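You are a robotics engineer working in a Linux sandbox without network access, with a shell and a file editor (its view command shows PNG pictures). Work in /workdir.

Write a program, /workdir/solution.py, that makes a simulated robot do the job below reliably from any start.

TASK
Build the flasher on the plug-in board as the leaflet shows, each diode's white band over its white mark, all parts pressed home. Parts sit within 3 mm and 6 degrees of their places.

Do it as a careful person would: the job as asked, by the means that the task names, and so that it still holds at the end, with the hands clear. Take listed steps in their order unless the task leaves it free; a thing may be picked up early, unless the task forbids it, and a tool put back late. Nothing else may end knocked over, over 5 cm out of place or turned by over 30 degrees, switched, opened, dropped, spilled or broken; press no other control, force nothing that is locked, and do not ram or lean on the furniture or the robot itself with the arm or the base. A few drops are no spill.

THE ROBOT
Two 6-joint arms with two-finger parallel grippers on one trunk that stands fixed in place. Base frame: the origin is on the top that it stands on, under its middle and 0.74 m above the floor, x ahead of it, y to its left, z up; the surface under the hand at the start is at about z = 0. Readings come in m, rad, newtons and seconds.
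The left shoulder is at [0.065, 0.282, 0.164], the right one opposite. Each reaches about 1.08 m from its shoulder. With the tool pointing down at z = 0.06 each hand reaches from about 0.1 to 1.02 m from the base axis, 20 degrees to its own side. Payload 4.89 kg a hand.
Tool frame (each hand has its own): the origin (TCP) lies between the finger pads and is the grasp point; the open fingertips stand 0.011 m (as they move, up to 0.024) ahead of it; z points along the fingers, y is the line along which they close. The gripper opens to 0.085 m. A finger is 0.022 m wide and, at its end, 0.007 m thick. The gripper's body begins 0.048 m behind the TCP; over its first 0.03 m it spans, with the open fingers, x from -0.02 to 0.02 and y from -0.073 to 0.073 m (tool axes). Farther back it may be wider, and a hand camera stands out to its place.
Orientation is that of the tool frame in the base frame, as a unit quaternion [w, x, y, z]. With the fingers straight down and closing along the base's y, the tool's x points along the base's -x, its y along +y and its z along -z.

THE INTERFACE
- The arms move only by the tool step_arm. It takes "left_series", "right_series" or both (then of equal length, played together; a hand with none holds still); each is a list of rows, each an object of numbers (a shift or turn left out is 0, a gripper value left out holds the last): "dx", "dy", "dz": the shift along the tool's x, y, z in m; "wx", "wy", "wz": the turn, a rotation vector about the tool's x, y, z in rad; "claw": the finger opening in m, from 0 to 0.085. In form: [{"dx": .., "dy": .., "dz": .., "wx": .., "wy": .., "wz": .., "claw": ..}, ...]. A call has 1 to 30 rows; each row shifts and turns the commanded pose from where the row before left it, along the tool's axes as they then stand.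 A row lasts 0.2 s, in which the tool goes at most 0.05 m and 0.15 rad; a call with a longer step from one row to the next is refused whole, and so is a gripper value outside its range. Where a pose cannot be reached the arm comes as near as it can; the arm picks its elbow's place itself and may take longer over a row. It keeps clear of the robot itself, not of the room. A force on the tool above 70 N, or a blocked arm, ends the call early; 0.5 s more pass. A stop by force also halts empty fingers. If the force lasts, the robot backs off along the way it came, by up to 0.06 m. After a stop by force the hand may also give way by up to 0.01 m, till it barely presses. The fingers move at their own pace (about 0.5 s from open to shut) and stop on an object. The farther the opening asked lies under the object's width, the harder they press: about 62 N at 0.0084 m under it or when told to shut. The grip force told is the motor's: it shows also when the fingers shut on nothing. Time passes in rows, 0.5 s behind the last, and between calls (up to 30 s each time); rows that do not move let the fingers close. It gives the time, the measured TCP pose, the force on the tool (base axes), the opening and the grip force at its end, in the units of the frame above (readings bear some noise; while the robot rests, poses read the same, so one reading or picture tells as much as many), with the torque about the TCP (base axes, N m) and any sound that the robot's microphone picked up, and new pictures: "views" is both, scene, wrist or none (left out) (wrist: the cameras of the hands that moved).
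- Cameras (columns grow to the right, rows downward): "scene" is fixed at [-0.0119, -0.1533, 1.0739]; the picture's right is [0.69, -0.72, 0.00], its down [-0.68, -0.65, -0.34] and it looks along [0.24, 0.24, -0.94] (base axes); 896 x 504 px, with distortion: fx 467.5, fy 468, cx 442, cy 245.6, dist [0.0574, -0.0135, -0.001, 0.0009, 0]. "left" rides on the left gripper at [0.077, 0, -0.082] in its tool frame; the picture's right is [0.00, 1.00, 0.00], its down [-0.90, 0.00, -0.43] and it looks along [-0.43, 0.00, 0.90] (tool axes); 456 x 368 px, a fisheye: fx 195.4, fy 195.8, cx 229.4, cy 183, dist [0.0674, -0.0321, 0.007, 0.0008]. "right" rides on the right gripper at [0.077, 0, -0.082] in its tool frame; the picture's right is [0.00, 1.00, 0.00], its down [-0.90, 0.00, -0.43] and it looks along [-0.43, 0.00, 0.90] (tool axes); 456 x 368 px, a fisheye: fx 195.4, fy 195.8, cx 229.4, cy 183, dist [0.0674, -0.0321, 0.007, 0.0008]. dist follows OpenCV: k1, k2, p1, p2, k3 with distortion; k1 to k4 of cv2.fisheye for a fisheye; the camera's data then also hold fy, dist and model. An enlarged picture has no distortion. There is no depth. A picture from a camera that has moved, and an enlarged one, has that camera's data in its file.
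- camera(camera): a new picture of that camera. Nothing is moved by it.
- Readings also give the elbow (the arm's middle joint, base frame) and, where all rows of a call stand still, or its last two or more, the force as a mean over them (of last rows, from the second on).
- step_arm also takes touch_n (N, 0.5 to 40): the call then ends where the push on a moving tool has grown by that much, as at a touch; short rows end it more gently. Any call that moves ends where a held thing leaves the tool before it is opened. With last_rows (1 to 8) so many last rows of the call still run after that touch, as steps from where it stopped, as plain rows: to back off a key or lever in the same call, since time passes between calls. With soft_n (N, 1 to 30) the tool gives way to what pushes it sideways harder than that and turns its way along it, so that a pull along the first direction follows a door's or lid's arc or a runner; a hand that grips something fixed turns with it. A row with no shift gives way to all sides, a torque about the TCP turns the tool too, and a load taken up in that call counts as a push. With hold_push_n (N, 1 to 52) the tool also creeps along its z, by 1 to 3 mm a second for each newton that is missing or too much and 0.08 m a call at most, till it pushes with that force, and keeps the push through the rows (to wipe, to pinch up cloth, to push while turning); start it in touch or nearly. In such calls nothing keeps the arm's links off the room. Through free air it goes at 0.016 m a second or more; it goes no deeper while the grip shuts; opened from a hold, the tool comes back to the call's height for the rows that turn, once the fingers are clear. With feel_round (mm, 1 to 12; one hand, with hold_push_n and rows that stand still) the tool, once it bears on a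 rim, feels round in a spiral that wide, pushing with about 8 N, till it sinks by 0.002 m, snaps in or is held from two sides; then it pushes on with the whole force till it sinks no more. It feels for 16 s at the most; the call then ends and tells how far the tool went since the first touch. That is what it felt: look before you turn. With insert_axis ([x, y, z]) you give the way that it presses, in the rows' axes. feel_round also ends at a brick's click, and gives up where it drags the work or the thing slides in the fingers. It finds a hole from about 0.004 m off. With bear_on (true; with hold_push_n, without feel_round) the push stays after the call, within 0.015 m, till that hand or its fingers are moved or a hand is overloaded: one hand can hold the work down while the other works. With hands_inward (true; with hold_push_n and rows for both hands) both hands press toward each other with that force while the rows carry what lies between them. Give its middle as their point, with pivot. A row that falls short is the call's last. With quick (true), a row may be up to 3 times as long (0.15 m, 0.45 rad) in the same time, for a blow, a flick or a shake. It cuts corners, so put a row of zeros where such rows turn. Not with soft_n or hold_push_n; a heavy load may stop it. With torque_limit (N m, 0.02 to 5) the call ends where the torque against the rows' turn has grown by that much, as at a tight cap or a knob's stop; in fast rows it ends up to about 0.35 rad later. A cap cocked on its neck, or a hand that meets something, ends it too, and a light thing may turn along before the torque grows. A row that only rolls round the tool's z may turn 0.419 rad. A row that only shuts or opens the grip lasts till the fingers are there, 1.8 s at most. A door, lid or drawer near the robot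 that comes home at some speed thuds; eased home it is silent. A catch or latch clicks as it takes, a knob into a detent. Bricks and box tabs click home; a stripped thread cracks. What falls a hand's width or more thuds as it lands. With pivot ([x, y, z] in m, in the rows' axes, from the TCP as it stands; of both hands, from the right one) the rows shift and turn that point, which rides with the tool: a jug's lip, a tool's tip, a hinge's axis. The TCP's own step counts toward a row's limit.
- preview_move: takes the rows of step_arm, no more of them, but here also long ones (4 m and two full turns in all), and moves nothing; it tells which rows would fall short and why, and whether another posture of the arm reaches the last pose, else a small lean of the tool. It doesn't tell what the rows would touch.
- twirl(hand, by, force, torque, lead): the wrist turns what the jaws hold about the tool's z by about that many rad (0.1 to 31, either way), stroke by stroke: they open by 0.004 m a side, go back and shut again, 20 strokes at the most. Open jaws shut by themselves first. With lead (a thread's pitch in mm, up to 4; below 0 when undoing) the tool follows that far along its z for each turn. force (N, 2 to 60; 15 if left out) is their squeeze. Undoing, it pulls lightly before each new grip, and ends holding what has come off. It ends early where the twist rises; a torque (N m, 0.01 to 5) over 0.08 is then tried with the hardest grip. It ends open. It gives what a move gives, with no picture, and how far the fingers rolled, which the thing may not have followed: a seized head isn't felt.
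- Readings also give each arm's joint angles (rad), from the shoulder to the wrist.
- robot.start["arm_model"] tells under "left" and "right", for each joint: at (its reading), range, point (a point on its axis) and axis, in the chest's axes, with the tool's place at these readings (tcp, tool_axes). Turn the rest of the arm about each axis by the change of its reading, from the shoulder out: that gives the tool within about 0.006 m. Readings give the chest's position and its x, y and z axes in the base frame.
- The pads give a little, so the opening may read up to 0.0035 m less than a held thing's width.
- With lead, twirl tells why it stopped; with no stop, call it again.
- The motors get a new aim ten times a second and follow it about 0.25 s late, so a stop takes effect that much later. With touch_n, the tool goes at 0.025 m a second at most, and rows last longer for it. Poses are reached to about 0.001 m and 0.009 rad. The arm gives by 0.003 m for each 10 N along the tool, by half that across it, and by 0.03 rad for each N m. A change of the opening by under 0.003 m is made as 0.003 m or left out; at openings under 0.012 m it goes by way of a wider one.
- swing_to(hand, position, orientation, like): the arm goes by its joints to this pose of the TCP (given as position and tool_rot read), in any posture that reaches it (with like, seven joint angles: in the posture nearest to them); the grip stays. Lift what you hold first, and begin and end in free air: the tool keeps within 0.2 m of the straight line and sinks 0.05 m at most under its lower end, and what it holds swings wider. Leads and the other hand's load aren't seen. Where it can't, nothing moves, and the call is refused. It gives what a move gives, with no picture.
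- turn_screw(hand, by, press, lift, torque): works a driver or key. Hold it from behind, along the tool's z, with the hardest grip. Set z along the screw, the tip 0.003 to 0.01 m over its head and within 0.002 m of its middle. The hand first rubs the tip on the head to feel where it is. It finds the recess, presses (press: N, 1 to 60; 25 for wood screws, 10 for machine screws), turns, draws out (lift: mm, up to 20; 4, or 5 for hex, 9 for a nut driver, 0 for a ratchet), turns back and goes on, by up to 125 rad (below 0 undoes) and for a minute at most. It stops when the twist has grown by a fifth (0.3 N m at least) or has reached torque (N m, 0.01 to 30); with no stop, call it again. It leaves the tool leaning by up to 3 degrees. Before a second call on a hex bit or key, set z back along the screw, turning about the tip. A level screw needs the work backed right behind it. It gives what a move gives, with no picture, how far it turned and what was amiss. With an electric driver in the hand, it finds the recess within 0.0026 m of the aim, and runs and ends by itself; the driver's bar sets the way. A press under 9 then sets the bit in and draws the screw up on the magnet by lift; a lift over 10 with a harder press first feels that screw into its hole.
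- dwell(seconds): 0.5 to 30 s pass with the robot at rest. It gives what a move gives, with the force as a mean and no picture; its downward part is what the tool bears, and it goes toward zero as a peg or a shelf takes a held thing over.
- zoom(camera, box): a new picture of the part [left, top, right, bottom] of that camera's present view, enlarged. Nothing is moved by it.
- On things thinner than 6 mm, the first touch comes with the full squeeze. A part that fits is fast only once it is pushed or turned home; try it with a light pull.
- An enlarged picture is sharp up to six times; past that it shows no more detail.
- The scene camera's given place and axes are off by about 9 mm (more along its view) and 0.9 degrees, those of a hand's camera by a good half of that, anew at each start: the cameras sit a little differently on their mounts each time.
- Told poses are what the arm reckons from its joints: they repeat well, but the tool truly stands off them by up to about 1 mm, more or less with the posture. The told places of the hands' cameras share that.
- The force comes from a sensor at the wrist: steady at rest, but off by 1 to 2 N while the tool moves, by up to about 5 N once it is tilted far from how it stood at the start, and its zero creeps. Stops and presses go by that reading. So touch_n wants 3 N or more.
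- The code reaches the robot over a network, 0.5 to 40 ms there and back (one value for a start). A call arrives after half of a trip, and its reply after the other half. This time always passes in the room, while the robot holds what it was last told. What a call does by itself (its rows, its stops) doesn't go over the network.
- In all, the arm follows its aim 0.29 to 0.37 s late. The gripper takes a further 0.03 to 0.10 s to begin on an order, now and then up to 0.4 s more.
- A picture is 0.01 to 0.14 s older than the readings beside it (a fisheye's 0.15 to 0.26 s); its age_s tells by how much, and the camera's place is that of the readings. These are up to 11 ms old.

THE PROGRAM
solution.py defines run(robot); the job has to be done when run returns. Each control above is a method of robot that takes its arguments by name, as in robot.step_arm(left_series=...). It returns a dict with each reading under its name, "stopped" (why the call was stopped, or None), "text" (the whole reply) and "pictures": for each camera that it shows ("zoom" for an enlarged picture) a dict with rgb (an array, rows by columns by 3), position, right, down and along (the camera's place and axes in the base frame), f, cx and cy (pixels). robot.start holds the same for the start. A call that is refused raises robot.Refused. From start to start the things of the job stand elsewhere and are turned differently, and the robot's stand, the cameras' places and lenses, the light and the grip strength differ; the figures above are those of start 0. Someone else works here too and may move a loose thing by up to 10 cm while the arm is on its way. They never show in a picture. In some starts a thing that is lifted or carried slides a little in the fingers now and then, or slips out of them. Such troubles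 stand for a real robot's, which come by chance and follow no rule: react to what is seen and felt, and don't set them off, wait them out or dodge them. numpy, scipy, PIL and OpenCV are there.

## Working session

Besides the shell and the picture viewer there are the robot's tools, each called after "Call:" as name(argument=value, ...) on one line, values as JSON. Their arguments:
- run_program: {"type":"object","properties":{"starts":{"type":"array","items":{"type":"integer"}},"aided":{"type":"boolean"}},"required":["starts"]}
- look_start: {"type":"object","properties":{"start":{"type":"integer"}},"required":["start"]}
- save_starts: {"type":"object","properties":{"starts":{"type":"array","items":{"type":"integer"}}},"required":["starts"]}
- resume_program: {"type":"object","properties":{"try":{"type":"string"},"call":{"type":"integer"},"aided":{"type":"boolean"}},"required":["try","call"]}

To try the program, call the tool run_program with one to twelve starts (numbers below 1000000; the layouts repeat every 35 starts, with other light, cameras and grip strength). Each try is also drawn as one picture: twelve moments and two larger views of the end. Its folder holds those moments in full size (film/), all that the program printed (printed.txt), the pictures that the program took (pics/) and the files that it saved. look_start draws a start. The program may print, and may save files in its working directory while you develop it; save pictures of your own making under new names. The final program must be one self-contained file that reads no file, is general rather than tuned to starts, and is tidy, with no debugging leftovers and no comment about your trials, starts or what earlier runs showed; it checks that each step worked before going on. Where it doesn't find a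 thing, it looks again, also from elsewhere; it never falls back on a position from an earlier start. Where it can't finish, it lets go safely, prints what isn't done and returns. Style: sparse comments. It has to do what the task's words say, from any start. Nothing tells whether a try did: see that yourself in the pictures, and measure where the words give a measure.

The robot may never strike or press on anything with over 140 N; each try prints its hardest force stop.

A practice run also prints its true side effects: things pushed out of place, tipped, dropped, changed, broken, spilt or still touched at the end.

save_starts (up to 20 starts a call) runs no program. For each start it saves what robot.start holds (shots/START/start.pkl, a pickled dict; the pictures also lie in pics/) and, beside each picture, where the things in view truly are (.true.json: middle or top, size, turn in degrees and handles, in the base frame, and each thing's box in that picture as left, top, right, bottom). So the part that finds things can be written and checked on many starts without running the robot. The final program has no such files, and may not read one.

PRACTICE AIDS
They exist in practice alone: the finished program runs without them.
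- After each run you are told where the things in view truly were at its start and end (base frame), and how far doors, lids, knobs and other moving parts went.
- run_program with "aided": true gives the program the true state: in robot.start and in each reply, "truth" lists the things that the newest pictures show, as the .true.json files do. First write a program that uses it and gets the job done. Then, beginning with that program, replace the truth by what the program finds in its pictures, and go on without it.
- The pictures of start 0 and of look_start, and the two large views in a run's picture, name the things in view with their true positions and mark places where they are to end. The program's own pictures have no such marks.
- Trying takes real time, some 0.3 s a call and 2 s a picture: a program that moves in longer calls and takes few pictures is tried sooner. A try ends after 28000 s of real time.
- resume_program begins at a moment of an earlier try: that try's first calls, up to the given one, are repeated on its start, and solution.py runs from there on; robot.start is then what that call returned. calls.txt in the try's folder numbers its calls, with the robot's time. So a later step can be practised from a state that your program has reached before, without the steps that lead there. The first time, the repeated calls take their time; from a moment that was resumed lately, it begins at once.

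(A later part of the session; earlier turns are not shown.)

```bash
cd /workdir; cat src/80_holds.py; cat lg.py
```

```text
# ---------------------------------------------------------------- choosing how to hold a part

WAY_IN = 0.06
BACK, HOVER = shift(-WAY_IN * Z), shift(WAY_IN * Z)
PAD_WIDTH = 22 * MM
STEEP = np.cos(np.radians(50))

# A hold is the tool's pose in the part's frame. A pick without a width takes the part by its corners.
Pick = namedtuple("Pick", "cost part hand hold opening width")


@functools.cache
def holds(colour):
    """The holds on two opposite sides of a part, with the width of each and how poor it is."""
    half, found = half_size(colour), []
    side, angle, depth, offset = grid([1, -1], np.arange(24) * np.pi / 12, np.array([-6, -2, 2, 6, 11]) * MM,
                                      np.array([0, -4, 4, -8, 8]) * MM).T
    for axis, closing in enumerate(np.eye(3)):
        pins = PIN_LENGTH * (axis == 2)
        width = 2 * half[axis] + pins
        y, z = side[:, None] * closing, about(closing, angle) @ np.roll(closing, 1)
        x = np.cross(y, z)
        tools = pose(np.stack([x, y, z], -1), z * (depth - fingertip(width))[:, None] + x * offset[:, None] - Z * pins / 2)

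        def under_pad(points):
            local = carry(inverse(tools), points)
            return np.minimum(PAD_WIDTH / 2 - np.abs(local[..., 0]), fingertip(width) - local[..., 2])

        ticks = np.linspace(-0.95, 0.95, 20)
        area = (under_pad(np.roll(grid([0], ticks, ticks), axis, 1) * half) > 0).mean(1) * 4 * half.prod() / half[axis]
        flaw = 1.5 * np.maximum(1 - area / (300 * MM ** 2), 0) + 25 * np.abs(offset) + 10 * np.abs(depth - 6 * MM)
        good = area > 110 * MM ** 2
        if pins:
            tips = np.sort(under_pad(np.c_[pin_places(colour), 0 * pin_places(colour)[:, 0]]), axis=1)
            good &= (tips[:, -1] > 3.5 * MM) | (tips[:, -2] > MM)
        found.append((tools[good], np.full(good.sum(), width), flaw[good] + 0.4 * (axis == 2)))
    return [np.concatenate(column) for column in zip(*found)]


def corner_holds(part):
    """Holds from straight above at any turn, on whatever comes between the fingers, with the width of each."""
    ticks = np.linspace(-1, 1, 7)
    points = np.concatenate([solid[:3] + grid(ticks, ticks, ticks) * solid[12:15] for solid in part.shape])
    yaw, depth, offset = grid(np.arange(48) * np.pi / 24, np.array([-3, 2, 6]) * MM, np.array([0, -4, 4, -8, 8]) * MM).T
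    tools = inverse(part.pose) @ pose(about(Z, yaw) @ about(Y, np.pi), part.middle)
    tools = tools @ shift(np.c_[offset, 0 * offset, depth - fingertip(0.04)])
    local = carry(inverse(tools), points)
    taken = (np.abs(local[..., 0]) < PAD_WIDTH / 2 + 2 * MM) & (local[..., 2] < fingertip(0.04) + 2 * MM)
    low, high = np.where(taken, local[..., 1], 1).min(1), np.where(taken, local[..., 1], -1).max(1)
    good = high - low > 0.015
    widths = np.ceil((high - low) / (2 * MM)) * 2 * MM
    return (tools @ shift((low + high)[:, None] / 2 * Y))[good], widths[good], (60 * np.abs(offset) - 80 * depth + 1)[good]


def from_top(tools, widths, slack=1.0):
    """Whether a part can be pressed into the board with these holds."""
    tip = tools[..., :3, 3] + tools[..., :3, 2] * fingertip(widths)[..., None]
    return ((tools[..., 2, 2] < -np.cos(0.2 * slack)) & (np.hypot(tip[..., 0], tip[..., 1]) < 6 * MM * slack)
            & (tip[..., 2] > -(8 + 2 * slack) * MM) & (tip[..., 2] < (1 + 2 * slack) * MM))


def top_holds(colour):
    """The holds by which a part is taken over from the other hand."""
    widths = 2 * half_size(colour)[[1, 1, 0, 0]]
    turns = about(Z, np.array([0, 2, 1, 3]) * np.pi / 2) @ about(Y, np.pi)
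    return pose(turns, (fingertip(widths) - 6 * MM)[:, None] * Z), widths


def gaps_by_width(tools, widths, shape, fixed, enough=0.01):
    """Least gaps between fixed solids and grippers whose shape depends on the width."""
    gaps = np.zeros(len(tools))
    for width in np.unique(widths):
        gaps[widths == width] = clearance(placed(tools[widths == width], shape(width)), fixed, enough)
    return gaps


def can_pass(tools, widths, hold, width):
    """Whether a second hand can come in to a hold, and the first then leave these."""
    def moving(width):
        return swept(gripper_solids(width + 0.012), WAY_IN)

    return np.minimum(gaps_by_width(tools, widths, gripper_solids, placed(hold, moving(width))),
                      gaps_by_width(tools, widths, moving, placed(hold, gripper_solids(width)))) > 2.5 * MM


def reach_all(hand, *tools):
    """Joint angles for poses that follow each other in straight moves; nan where one of them is out of reach."""
    q = np.array([hand.arm.solve(T) for T in tools])
    return np.where((np.abs(q - q[0]).max((0, -1)) < 0.7)[..., None], q, np.nan)


def seats(bench, hand, part, slots, hold, width):
    """The slots that a hand can put a part into with a hold: (slot, the part's pose there, joint angles above it)."""
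    flips = FLIPS[:1] if part.colour in DIODES + ("black",) else FLIPS[[0, 3]]
    options = [(slot, bench.board @ slot_pose(slot) @ flip) for slot in slots if slot[0] == part.colour for flip in flips]
    if not options:
        return []
    tools, shape = np.array([home for _, home in options]) @ hold, gripper_solids(width + 0.01)
    low, high, pressing = reach_all(hand, shift(0.004 * Z) @ tools, HOVER @ tools, shift(-0.02 * Z) @ tools)
    good = np.isfinite(low[:, 0])
    for q, solids, least in ((low, shape, MM), (high, shape, 0.008), (pressing, shape[6:], 0)):
        if good.any():
            good[good] = bench.room(hand, q[good], solids, [part], 0.01) > least
    return [(*options[k], high[k]) for k in np.nonzero(good)[0]]


def remaining_effort(bench, hand, part, slots, tools, widths):
    """What is left to do after each of these holds: plug in (0), hand over first (1), or lay down and pick again."""
    effort = np.where(np.abs(tools[:, 1, 2]) > STEEP, 3.0, 4.0)
    for hold, width, extra in zip(*top_holds(part.colour), (1, 1, 1.3, 1.3)):
        if seats(bench, bench.other(hand), part, slots, hold, width):
            passing = extra + 0.8 * np.maximum(tools[:, 2, 2], 0)
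            effort = np.where(can_pass(tools, widths, hold, width), np.minimum(effort, passing), effort)
    for k in np.nonzero(from_top(tools, widths))[0]:
        if seats(bench, hand, part, slots, tools[k], widths[k]):
            effort[k] = 0.3 * abs(tools[k, 0, 1])
    return effort


def best_pick(bench, part, slots, rough=False):
    """The best way to pick a part up where it lies, or None."""
    tools, widths, flaws = corner_holds(part) if rough else holds(part.colour)
    world = part.pose @ tools
    keep = world[:, 2, 2] < -STEEP
    keep[keep] = gaps_by_width(world[keep], widths[keep], gripper_solids, TABLE) > 2 * MM
    tools, widths, world = tools[keep], widths[keep], world[keep]
    flaws = flaws[keep] + 1.5 * (1 + world[:, 2, 2])

    fixed, best, openings, sideways = bench.things([part]), np.zeros(len(tools)), widths.copy(), 0 * widths
    for spare, aside in np.array([(7, 0), (4.5, 0), (4.5, 2), (4.5, -2), (3, 0), (3, 1.5), (3, -1.5), (1.5, 0)]) * MM:
        k = np.nonzero(best < spare - abs(aside))[0]
        gaps = gaps_by_width(world[k] @ shift(aside * Y), widths[k] + 2 * spare,
                             lambda opening: swept(gripper_solids(opening), WAY_IN), fixed)
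        gaps = np.minimum(gaps, spare - abs(aside))
        k, gaps = k[gaps > best[k]], gaps[gaps > best[k]]
        best[k], openings[k], sideways[k] = gaps, widths[k] + 2 * spare, aside
    keep = best > 0.7 * MM
    tools, widths, openings = (tools @ shift(sideways[:, None] * Y))[keep], widths[keep], openings[keep]
    flaws, world = flaws[keep] + 4 * MM / best[keep], part.pose @ tools

    options = []
    for hand in bench.hands if keep.any() else ():
        q = reach_all(hand, world, world @ BACK, HOVER @ world)
        k = np.nonzero(np.isfinite(q[0, :, 0]))[0]
        effort = 4 if rough or not len(k) else remaining_effort(bench, hand, part, slots, tools[k], widths[k])
        cost = flaws[k] + effort + 0.04 * np.abs(q[1, k] - hand.q).max(1) + max(-hand.arm.side * part.middle[1], 0)
        for gap, angle in (apart(world[k], old) for old in hand.tried):
            cost += (gap < 0.03) * (0.3 + 1.5 * (angle < 0.4))
        k, cost = k[np.argsort(cost)], np.sort(cost)
        for first in range(0, len(k), 24):
            batch = k[first:first + 24]
            shape = gripper_solids(openings[batch].max())[6:]
            room = bench.room(hand, q[:, batch].reshape(-1, 6), shape, [part], 0.012).reshape(3, -1).min(0)
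            for cost_here, index, gap in zip(cost[first:], batch, room):
                if gap > 4 * MM:
                    options.append(Pick(cost_here + 0.012 / gap - 1, part, hand, tools[index], openings[index],
                                        None if rough else widths[index]))
            if (room > 0.01).any():
                break
    return min(options, key=lambda pick: pick.cost, default=None)


def plan_pick(bench, part, slots):
    picks = [best_pick(bench, part, slots)]
    if picks[0] is None or picks[0].cost > 5.5:
        picks.append(best_pick(bench, part, slots, rough=True))
    return min(filter(None, picks), key=lambda pick: pick.cost, default=None)


# lg.py run [from_call to_call] : compact log; without range only unusual lines
import sys,re
L=open(f'/workdir/runs/{sys.argv[1]}/log.txt').read().split('\n')
for l in L:
    m=re.match(r'\[(\d+) (\d+)s\] *(.*)',l)
    if not m: continue
    c,t=int(m[1]),m[3]
    if len(sys.argv)>2:
        if int(sys.argv[2])<=c<=int(sys.argv[3]): print(c,t[:170])
        continue
    if t.startswith('grip'):
        d=re.search(r'd\[(.*?)\] r\[(.*?)\]',t)
        if d and max(map(abs,eval(d[1])))<2.2 and max(map(abs,eval(d[2])))<3.5 and float(t.split(' q ')[1][:4])>.22: continue
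    elif t.startswith('PICK'):
        if float(t.split('cost ')[1][:3])<3: continue
    elif t.startswith('confirm') and 'True' in t:
        d=re.search(r'd\[(.*?)\] r\[(.*?)\]',t)
        if max(map(abs,eval(d[1])))<1.5 and max(map(abs,eval(d[2])))<3.5: continue
    elif t.startswith('standing') and 'NONE' not in t and abs(float(t.split()[2]))<1.2: continue
    elif re.match('HANDOVER|INSPECT|PLUG|pressed True|STOCK|.*cpu|parts 13',t): continue
    print(c,t[:150])
```

Call:
run_program(starts=[41,46,47,48])

```text
start 41: the program ran to its end; ended at 1485 s after 887 calls; force stops 0; side effects: none; picture: runs/024_start41/film.png
truly, at the start (base frame, m): white link plug middle [0.581, 0.35, 0.009], turned 35.0 degrees; beige resistor middle [0.484, 0.374, 0.009], turned -150.0 degrees; red diode middle [0.231, 0.397, 0.009], turned -112.0 degrees; orange capacitor middle [0.362, 0.439, 0.009], turned 104.0 degrees; blue resistor middle [0.509, 0.186, 0.021], turned 163.0 degrees; white link plug middle [0.096, 0.043, 0.009], turned -165.0 degrees; black transistor middle [0.489, 0.287, 0.015], turned -10.0 degrees; orange capacitor middle [0.162, -0.102, 0.009], turned -119.0 degrees; blue resistor middle [0.492, -0.105, 0.009], turned -67.0 degrees; green diode middle [0.139, -0.308, 0.009], turned -73.0 degrees; white link plug middle [0.225, -0.351, 0.009], turned 18.0 degrees; beige resistor middle [0.104, -0.212, 0.009], turned -52.0 degrees; black transistor middle [0.486, -0.196, 0.015], turned 55.0 degrees; flasher leaflet middle [0.641, 0.076, 0.133], turned -88.0 degrees; parts holder middle [0.33, 0.29, 0.01], turned -90.0 degrees; parts holder middle [0.33, -0.21, 0.01], turned -90.0 degrees
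truly, at the end (base frame, m): white link plug middle [0.234, 0.088, 0.028], turned 90.0 degrees; beige resistor middle [0.398, -0.06, 0.028], turned -90.0 degrees; red diode middle [0.348, 0.14, 0.028], turned -90.0 degrees; orange capacitor middle [0.312, -0.022, 0.028], turned -90.0 degrees; blue resistor middle [0.398, 0.005, 0.028], turned -90.0 degrees; white link plug middle [0.284, 0.04, 0.028], turned -90.0 degrees; black transistor middle [0.268, 0.146, 0.028], turned -90.0 degrees; orange capacitor middle [0.312, 0.102, 0.028], turned -90.0 degrees; blue resistor middle [0.398, 0.075, 0.028], turned -90.0 degrees; green diode middle [0.348, -0.06, 0.028], turned -90.0 degrees; white link plug middle [0.234, -0.008, 0.028], turned 90.0 degrees; beige resistor middle [0.398, 0.14, 0.028], turned 90.0 degrees; black transistor middle [0.268, -0.054, 0.028], turned -90.0 degrees; horseshoe core middle [0.43, -0.645, 0.036], turned -86.0 degrees; red coil middle [0.332, -0.67, 0.024], turned -96.0 degrees; thumb nut middle [0.305, -0.58, 0.007], turned -90.0 degrees
truly, parts that move: teal kit box lid flap turns from 90 (shut) to 0 (open) degrees: 0 at the start, 0 to 0 on the way, 0 at the end
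seated 13 cpu 66 wall 1313 robot 1486 {'slip': 12, 'feel': 1}

start 46: the program ran to its end; ended at 1451 s after 973 calls; force stops 0; side effects: none; picture: runs/024_start46/film.png
truly, at the start (base frame, m): white link plug middle [0.123, -0.036, 0.009], turned -24.0 degrees; beige resistor middle [0.223, 0.347, 0.009], turned 47.0 degrees; red diode middle [0.472, 0.183, 0.009], turned -27.0 degrees; orange capacitor middle [0.194, -0.008, 0.009], turned -35.0 degrees; blue resistor middle [0.141, 0.144, 0.009], turned -135.0 degrees; white link plug middle [0.487, 0.086, 0.009], turned -94.0 degrees; black transistor middle [0.446, 0.336, 0.015], turned 172.0 degrees; orange capacitor middle [0.337, -0.179, 0.01], turned 178.0 degrees; blue resistor middle [0.171, -0.138, 0.009], turned 65.0 degrees; green diode middle [0.089, 0.05, 0.009], turned 21.0 degrees; white link plug middle [0.451, -0.411, 0.009], turned 144.0 degrees; beige resistor middle [0.138, -0.217, 0.009], turned 19.0 degrees; black transistor middle [0.072, -0.151, 0.015], turned 103.0 degrees; flasher leaflet middle [0.644, -0.117, 0.133], turned -94.0 degrees; parts holder middle [0.33, 0.24, 0.01], turned -90.0 degrees; parts holder middle [0.33, -0.26, 0.01], turned -90.0 degrees
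truly, at the end (base frame, m): white link plug middle [0.234, 0.038, 0.028], turned -90.0 degrees; beige resistor middle [0.398, 0.09, 0.028], turned 90.0 degrees; red diode middle [0.348, 0.09, 0.029], turned -90.0 degrees; orange capacitor middle [0.312, -0.072, 0.028], turned 90.0 degrees; blue resistor middle [0.398, 0.025, 0.028], turned -90.0 degrees; white link plug middle [0.284, -0.01, 0.028], turned -90.0 degrees; black transistor middle [0.268, -0.104, 0.029], turned -90.0 degrees; orange capacitor middle [0.312, 0.052, 0.028], turned 90.0 degrees; blue resistor middle [0.398, -0.045, 0.028], turned -90.0 degrees; green diode middle [0.348, -0.11, 0.028], turned -90.0 degrees; white link plug middle [0.234, -0.058, 0.028], turned -90.0 degrees; beige resistor middle [0.398, -0.11, 0.028], turned 90.0 degrees; black transistor middle [0.268, 0.096, 0.028], turned -90.0 degrees; horseshoe core middle [0.43, -0.695, 0.036], turned -86.0 degrees; thumb nut middle [0.305, -0.63, 0.007], turned -90.0 degrees; red coil middle [0.332, -0.72, 0.024], turned -96.0 degrees
seated 13 cpu 76 wall 1316 robot 1451 {'slip': 10, 'no red diode is in sight': 1}

start 47: the program ran to its end; ended at 1300 s after 818 calls; force stops 0; side effects: none; picture: runs/024_start47/film.png
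truly, at the start (base frame, m): white link plug middle [0.278, 0.305, 0.009], turned -96.0 degrees; beige resistor middle [0.16, -0.196, 0.009], turned 64.0 degrees; red diode middle [0.078, 0.148, 0.009], turned 9.0 degrees; orange capacitor middle [0.357, 0.314, 0.009], turned 105.0 degrees; blue resistor middle [0.516, 0.216, 0.009], turned 157.0 degrees; white link plug middle [0.163, 0.173, 0.009], turned 127.0 degrees; black transistor middle [0.514, 0.129, 0.015], turned 119.0 degrees; orange capacitor middle [0.159, -0.122, 0.009], turned -74.0 degrees; blue resistor middle [0.348, -0.414, 0.009], turned -3.0 degrees; green diode middle [0.102, -0.045, 0.009], turned -121.0 degrees; white link plug middle [0.434, -0.426, 0.009], turned -71.0 degrees; beige resistor middle [0.063, -0.247, 0.009], turned 93.0 degrees; black transistor middle [0.381, -0.225, 0.015], turned -106.0 degrees; flasher leaflet middle [0.583, -0.184, 0.133], turned -93.0 degrees
truly, at the end (base frame, m): white link plug middle [0.234, -0.108, 0.028], turned -90.0 degrees; beige resistor middle [0.398, 0.04, 0.028], turned -90.0 degrees; red diode middle [0.348, 0.04, 0.028], turned -90.0 degrees; orange capacitor middle [0.312, 0.002, 0.028], turned 90.0 degrees; blue resistor middle [0.398, -0.025, 0.028], turned -90.0 degrees; white link plug middle [0.284, -0.06, 0.028], turned 90.0 degrees; black transistor middle [0.268, 0.046, 0.028], turned -90.0 degrees; orange capacitor middle [0.312, -0.122, 0.028], turned 90.0 degrees; blue resistor middle [0.398, -0.095, 0.028], turned -90.0 degrees; green diode middle [0.348, -0.16, 0.028], turned -90.0 degrees; white link plug middle [0.234, -0.012, 0.028], turned -90.0 degrees; beige resistor middle [0.398, -0.16, 0.028], turned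 -90.0 degrees; black transistor middle [0.268, -0.154, 0.028], turned -90.0 degrees; horseshoe core middle [0.43, -0.745, 0.036], turned -86.0 degrees; thumb nut middle [0.305, -0.68, 0.007], turned -90.0 degrees
truly, parts that move: teal kit box lid turns from 90 (shut) to 0 (open) degrees: 0 at the start, 0 to 0 on the way, 0 at the end; teal kit box right lid wing turns from 90 (shut) to 0 (open) degrees: 0 at the start, 0 to 0 on the way, 0 at the end; teal kit box left lid wing turns from 90 (shut) to 0 (open) degrees: 0 at the start, 0 to 0 on the way, 0 at the end
seated 13 cpu 59 wall 1144 robot 1300 {'the link plug is not where it was': 1, 'slip': 9}

start 48: the program ran to its end; ended at 1649 s after 1204 calls; force stops 0; side effects: none; picture: runs/024_start48/film.png
truly, at the start (base frame, m): white link plug middle [0.252, 0.429, 0.009], turned 64.0 degrees; beige resistor middle [0.487, 0.09, 0.009], turned 82.0 degrees; red diode middle [0.172, 0.033, 0.009], turned -83.0 degrees; orange capacitor middle [0.419, 0.407, 0.009], turned 97.0 degrees; blue resistor middle [0.076, 0.067, 0.009], turned 85.0 degrees; white link plug middle [0.182, 0.264, 0.009], turned -47.0 degrees; black transistor middle [0.348, 0.21, 0.018], turned 54.0 degrees; orange capacitor middle [0.058, -0.147, 0.009], turned 121.0 degrees; blue resistor middle [0.154, -0.054, 0.009], turned -109.0 degrees; green diode middle [0.242, -0.328, 0.009], turned 172.0 degrees; white link plug middle [0.39, -0.313, 0.009], turned -165.0 degrees; beige resistor middle [0.232, -0.123, 0.009], turned 96.0 degrees; black transistor middle [0.436, -0.123, 0.015], turned -14.0 degrees; flasher leaflet middle [0.636, -0.011, 0.133], turned -86.0 degrees; parts holder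 middle [0.33, -0.21, 0.01], turned -90.0 degrees; parts holder middle [0.33, 0.29, 0.01], turned -90.0 degrees
truly, at the end (base frame, m): white link plug middle [0.284, 0.04, 0.028], turned 90.0 degrees; beige resistor middle [0.398, 0.14, 0.028], turned -90.0 degrees; red diode middle [0.348, 0.14, 0.028], turned -90.0 degrees; orange capacitor middle [0.312, -0.022, 0.028], turned 90.0 degrees; blue resistor middle [0.398, 0.005, 0.028], turned -90.0 degrees; white link plug middle [0.234, 0.088, 0.028], turned 90.0 degrees; black transistor middle [0.268, 0.146, 0.028], turned -90.0 degrees; orange capacitor middle [0.312, 0.102, 0.028], turned -90.0 degrees; blue resistor middle [0.398, 0.075, 0.028], turned -90.0 degrees; green diode middle [0.348, -0.06, 0.028], turned -90.0 degrees; white link plug middle [0.234, -0.008, 0.028], turned 90.0 degrees; beige resistor middle [0.398, -0.06, 0.028], turned -90.0 degrees; black transistor middle [0.268, -0.054, 0.028], turned -90.0 degrees; horseshoe core middle [0.43, -0.645, 0.036], turned -86.0 degrees; red coil middle [0.332, -0.67, 0.024], turned -96.0 degrees; thumb nut middle [0.305, -0.58, 0.007], turned -90.0 degrees
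truly, parts that move: teal kit box right lid wing turns from 90 (shut) to 0 (open) degrees: 0 at the start, 0 to 0 on the way, 0 at the end; teal kit box lid flap turns from 90 (shut) to 0 (open) degrees: 0 at the start, 0 to 0 on the way, 0 at the end
seated 13 cpu 127 wall 1530 robot 1649 {'slip': 8, 'no link plug is in sight': 1, 'the fingers shut on nothing': 1, 'no transistor is in sight': 1, 'no capacitor is in sight': 1, 'the red diode lies the other way r': 1, 'the green diode lies the other way': 1}
```

```bash
cd /workdir; for r in 024_start46 024_start48; do echo == $r; python3 lg.py $r | grep -v "REVIEW\|standing .* 1\.[2-6]\|grip . view\|heard"; done
```

```text
== 024_start46
149 DROP white [378.9, 16.9, 92.9]
152 carry_on raised Slip [378.9, 16.7, 92.8]
152 REFRESH [378.9, 16.7, 92.8] 0.16
160 confirm white True views [117] d[0.4, 0.0, -0.6] r[-8.8, 0.7, -0.3] lead 48 
246 DROP white [232.8, -59.5, 95.8]
249 carry_on raised Slip [232.8, -59.5, 95.8]
249 REFRESH [232.8, -59.5, 95.8] 0.16
343 DROP black [353.2, 10.0, 101.8]
346 carry_on raised Slip [352.8, 10.1, 101.8]
346 REFRESH [352.8, 10.1, 101.8] 0.16
408 DROP orange [311.9, 51.7, 94.5]
411 carry_on raised Slip [311.9, 51.6, 94.5]
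411 REFRESH [311.9, 51.6, 94.5] 0.16
437 PICK orange right rough cost 5.1 tilt 0 open 66 [188.3, -13.8, 8.9] up [ 0. -1.  0.] lead 36
444 LAY right
450 REFRESH [353.8, -259.8, 28.6] 0.07
456 confirm orange False views [203, 204, 202] d[0.0, 0.0, 0.0] r[0.0, 0.0, 0.0] lead 58 [353.8, -259.8, 28.6]
464 step_arm {'right_series': 27} stopped in row 23 (right hand): the held thing left the tool; the commanded pose is now the measured one []
464 carry_on raised Slip [354.3, 0.3, 89.6]
464 REFRESH [354.3, 0.3, 89.6] 0.16
470 confirm red False views [207, 206] d[0.0, 0.0, 0.0] r[0.0, 0.0, 0.0] lead 34 [464.4, 181.1, 9.0]
470 parts 12
493 DROP orange [312.3, -70.4, 95.5]
496 carry_on raised Slip [312.2, -70.4, 95.4]
496 REFRESH [312.2, -70.4, 95.4] 0.16
502 parts 12
682 fetch raised Setback no red diode is in sight
693 DROP red [256.3, -39.3, 102.1]
696 carry_on raised Slip [256.3, -39.2, 102.1]
696 REFRESH [256.3, -39.2, 102.1] 0.16
702 PICK red right x cost 3.5 tilt 0 open 52 [246.2, -21.4, 30.5] up [-0. -1. -0.] lead 7
734 standing red 1.8 [356, 357]
756 DROP blue [395.6, 26.6, 94.9]
759 carry_on raised Slip [395.5, 26.5, 94.8]
759 REFRESH [395.5, 26.5, 94.8] 0.16
805 step_arm {'left_series': 16} stopped in row 6 (left hand): the held thing left the tool; the commanded pose is now the measured one []
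805 carry_on raised Slip [342.2, -9.1, 77.6]
805 REFRESH [342.2, -9.1, 77.6] 0.16
813 PICK blue left z cost 5.4 tilt 45 open 55 [307.7, -33.4, 40.4] up [ 1.  0. -0.] lead 6
819 no way
819 LAY left
849 DROP blue [396.8, 25.4, 94.5]
852 carry_on raised Slip [396.8, 25.4, 94.4]
852 REFRESH [396.8, 25.4, 94.4] 0.16
== 024_start48
184 DROP white [304.8, 50.0, 94.2]
187 carry_on raised Slip [304.8, 50.2, 94.1]
187 REFRESH [304.8, 50.2, 94.1] 0.16
193 confirm white False views [126, 128] d[0.0, 0.0, 0.0] r[0.0, 0.0, 0.0] lead 21 [177.5, 258.5, 8.9]
193 parts 12
227 standing white 2.1 [137, 138]
343 fetch raised Setback no link plug is in sight
353 REFRESH [176.9, 258.1, 9.0] 0.14
360 fetch raised Setback the fingers shut on nothing
392 PICK black right z cost 4.1 tilt 0 open 55 [429.7, -121.0, 15.0] up [ 0. -1.  0.] lead 34
398 no way
398 LAY right
405 confirm black True views [256] d[0.2, 0.0, -2.7] r[0.0, 1.0, -0.0] lead 68 
425 DROP black [268.9, -54.3, 93.9]
428 carry_on raised Slip [269.0, -54.3, 93.8]
428 REFRESH [269.0, -54.3, 93.8] 0.16
435 parts 12
435 PICK black left x cost 4.2 tilt 19 open 43 [354.2, 205.8, 18.1] up [ 0.19 -0.98 -0.  ] lead 38
438 confirm black True views [266] d[-0.9, 0.8, 1.8] r[3.8, 1.3, -0.4] lead 34 
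575 fetch raised Setback no transistor is in sight
632 DROP orange [312.1, 101.4, 94.9]
635 carry_on raised Slip [312.0, 101.4, 94.8]
635 REFRESH [312.0, 101.4, 94.8] 0.16
690 DROP orange [248.0, 110.4, 163.0]
693 carry_on raised Slip [248.1, 110.6, 162.8]
693 REFRESH [248.1, 110.6, 162.8] 0.16
699 parts 12
810 fetch raised Setback no capacitor is in sight
855 DROP red [335.9, 48.1, 99.2]
858 carry_on raised Slip [335.9, 48.0, 99.1]
858 REFRESH [335.9, 48.0, 99.1] 0.16
867 confirm red True views [523] d[0.6, 0.1, -0.0] r[180.0, 0.7, -0.0] lead 0 
867 fetch raised Setback the red diode lies the other way round
879 DROP green [333.7, -28.1, 103.4]
882 carry_on raised Slip [333.7, -28.2, 103.3]
882 REFRESH [333.7, -28.2, 103.3] 0.16
890 confirm green True views [530] d[-0.4, 0.0, -1.7] r[179.5, -1.6, -4.4] lead 0 
890 fetch raised Setback the green diode lies the other way round
893 confirm red True views [531] d[-0.1, 0.3, 2.4] r[-0.7, -2.3, 0.1] lead 2 
947 DROP green [365.3, 86.8, 164.5]
950 carry_on raised Slip [366.3, 86.0, 164.3]
950 REFRESH [366.3, 86.0, 164.3] 0.16
956 PICK green left y cost 4.2 tilt 45 open 24 [318.1, 39.1, 40.8] up [ 1.  0. -0.] lead 9
966 no way
966 LAY left
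1133 DROP beige [344.6, 55.4, 102.3]
1136 carry_on raised Slip [344.6, 55.3, 101.9]
1136 REFRESH [344.6, 55.3, 101.9] 0.16
1142 PICK beige right rough cost 5.8 tilt 0 open 58 [321.0, 60.5, 30.8] up [ 0.  1. -0.] lead 23
1150 LAY right
1156 REFRESH [305.2, 289.8, 28.9] 0.07
```

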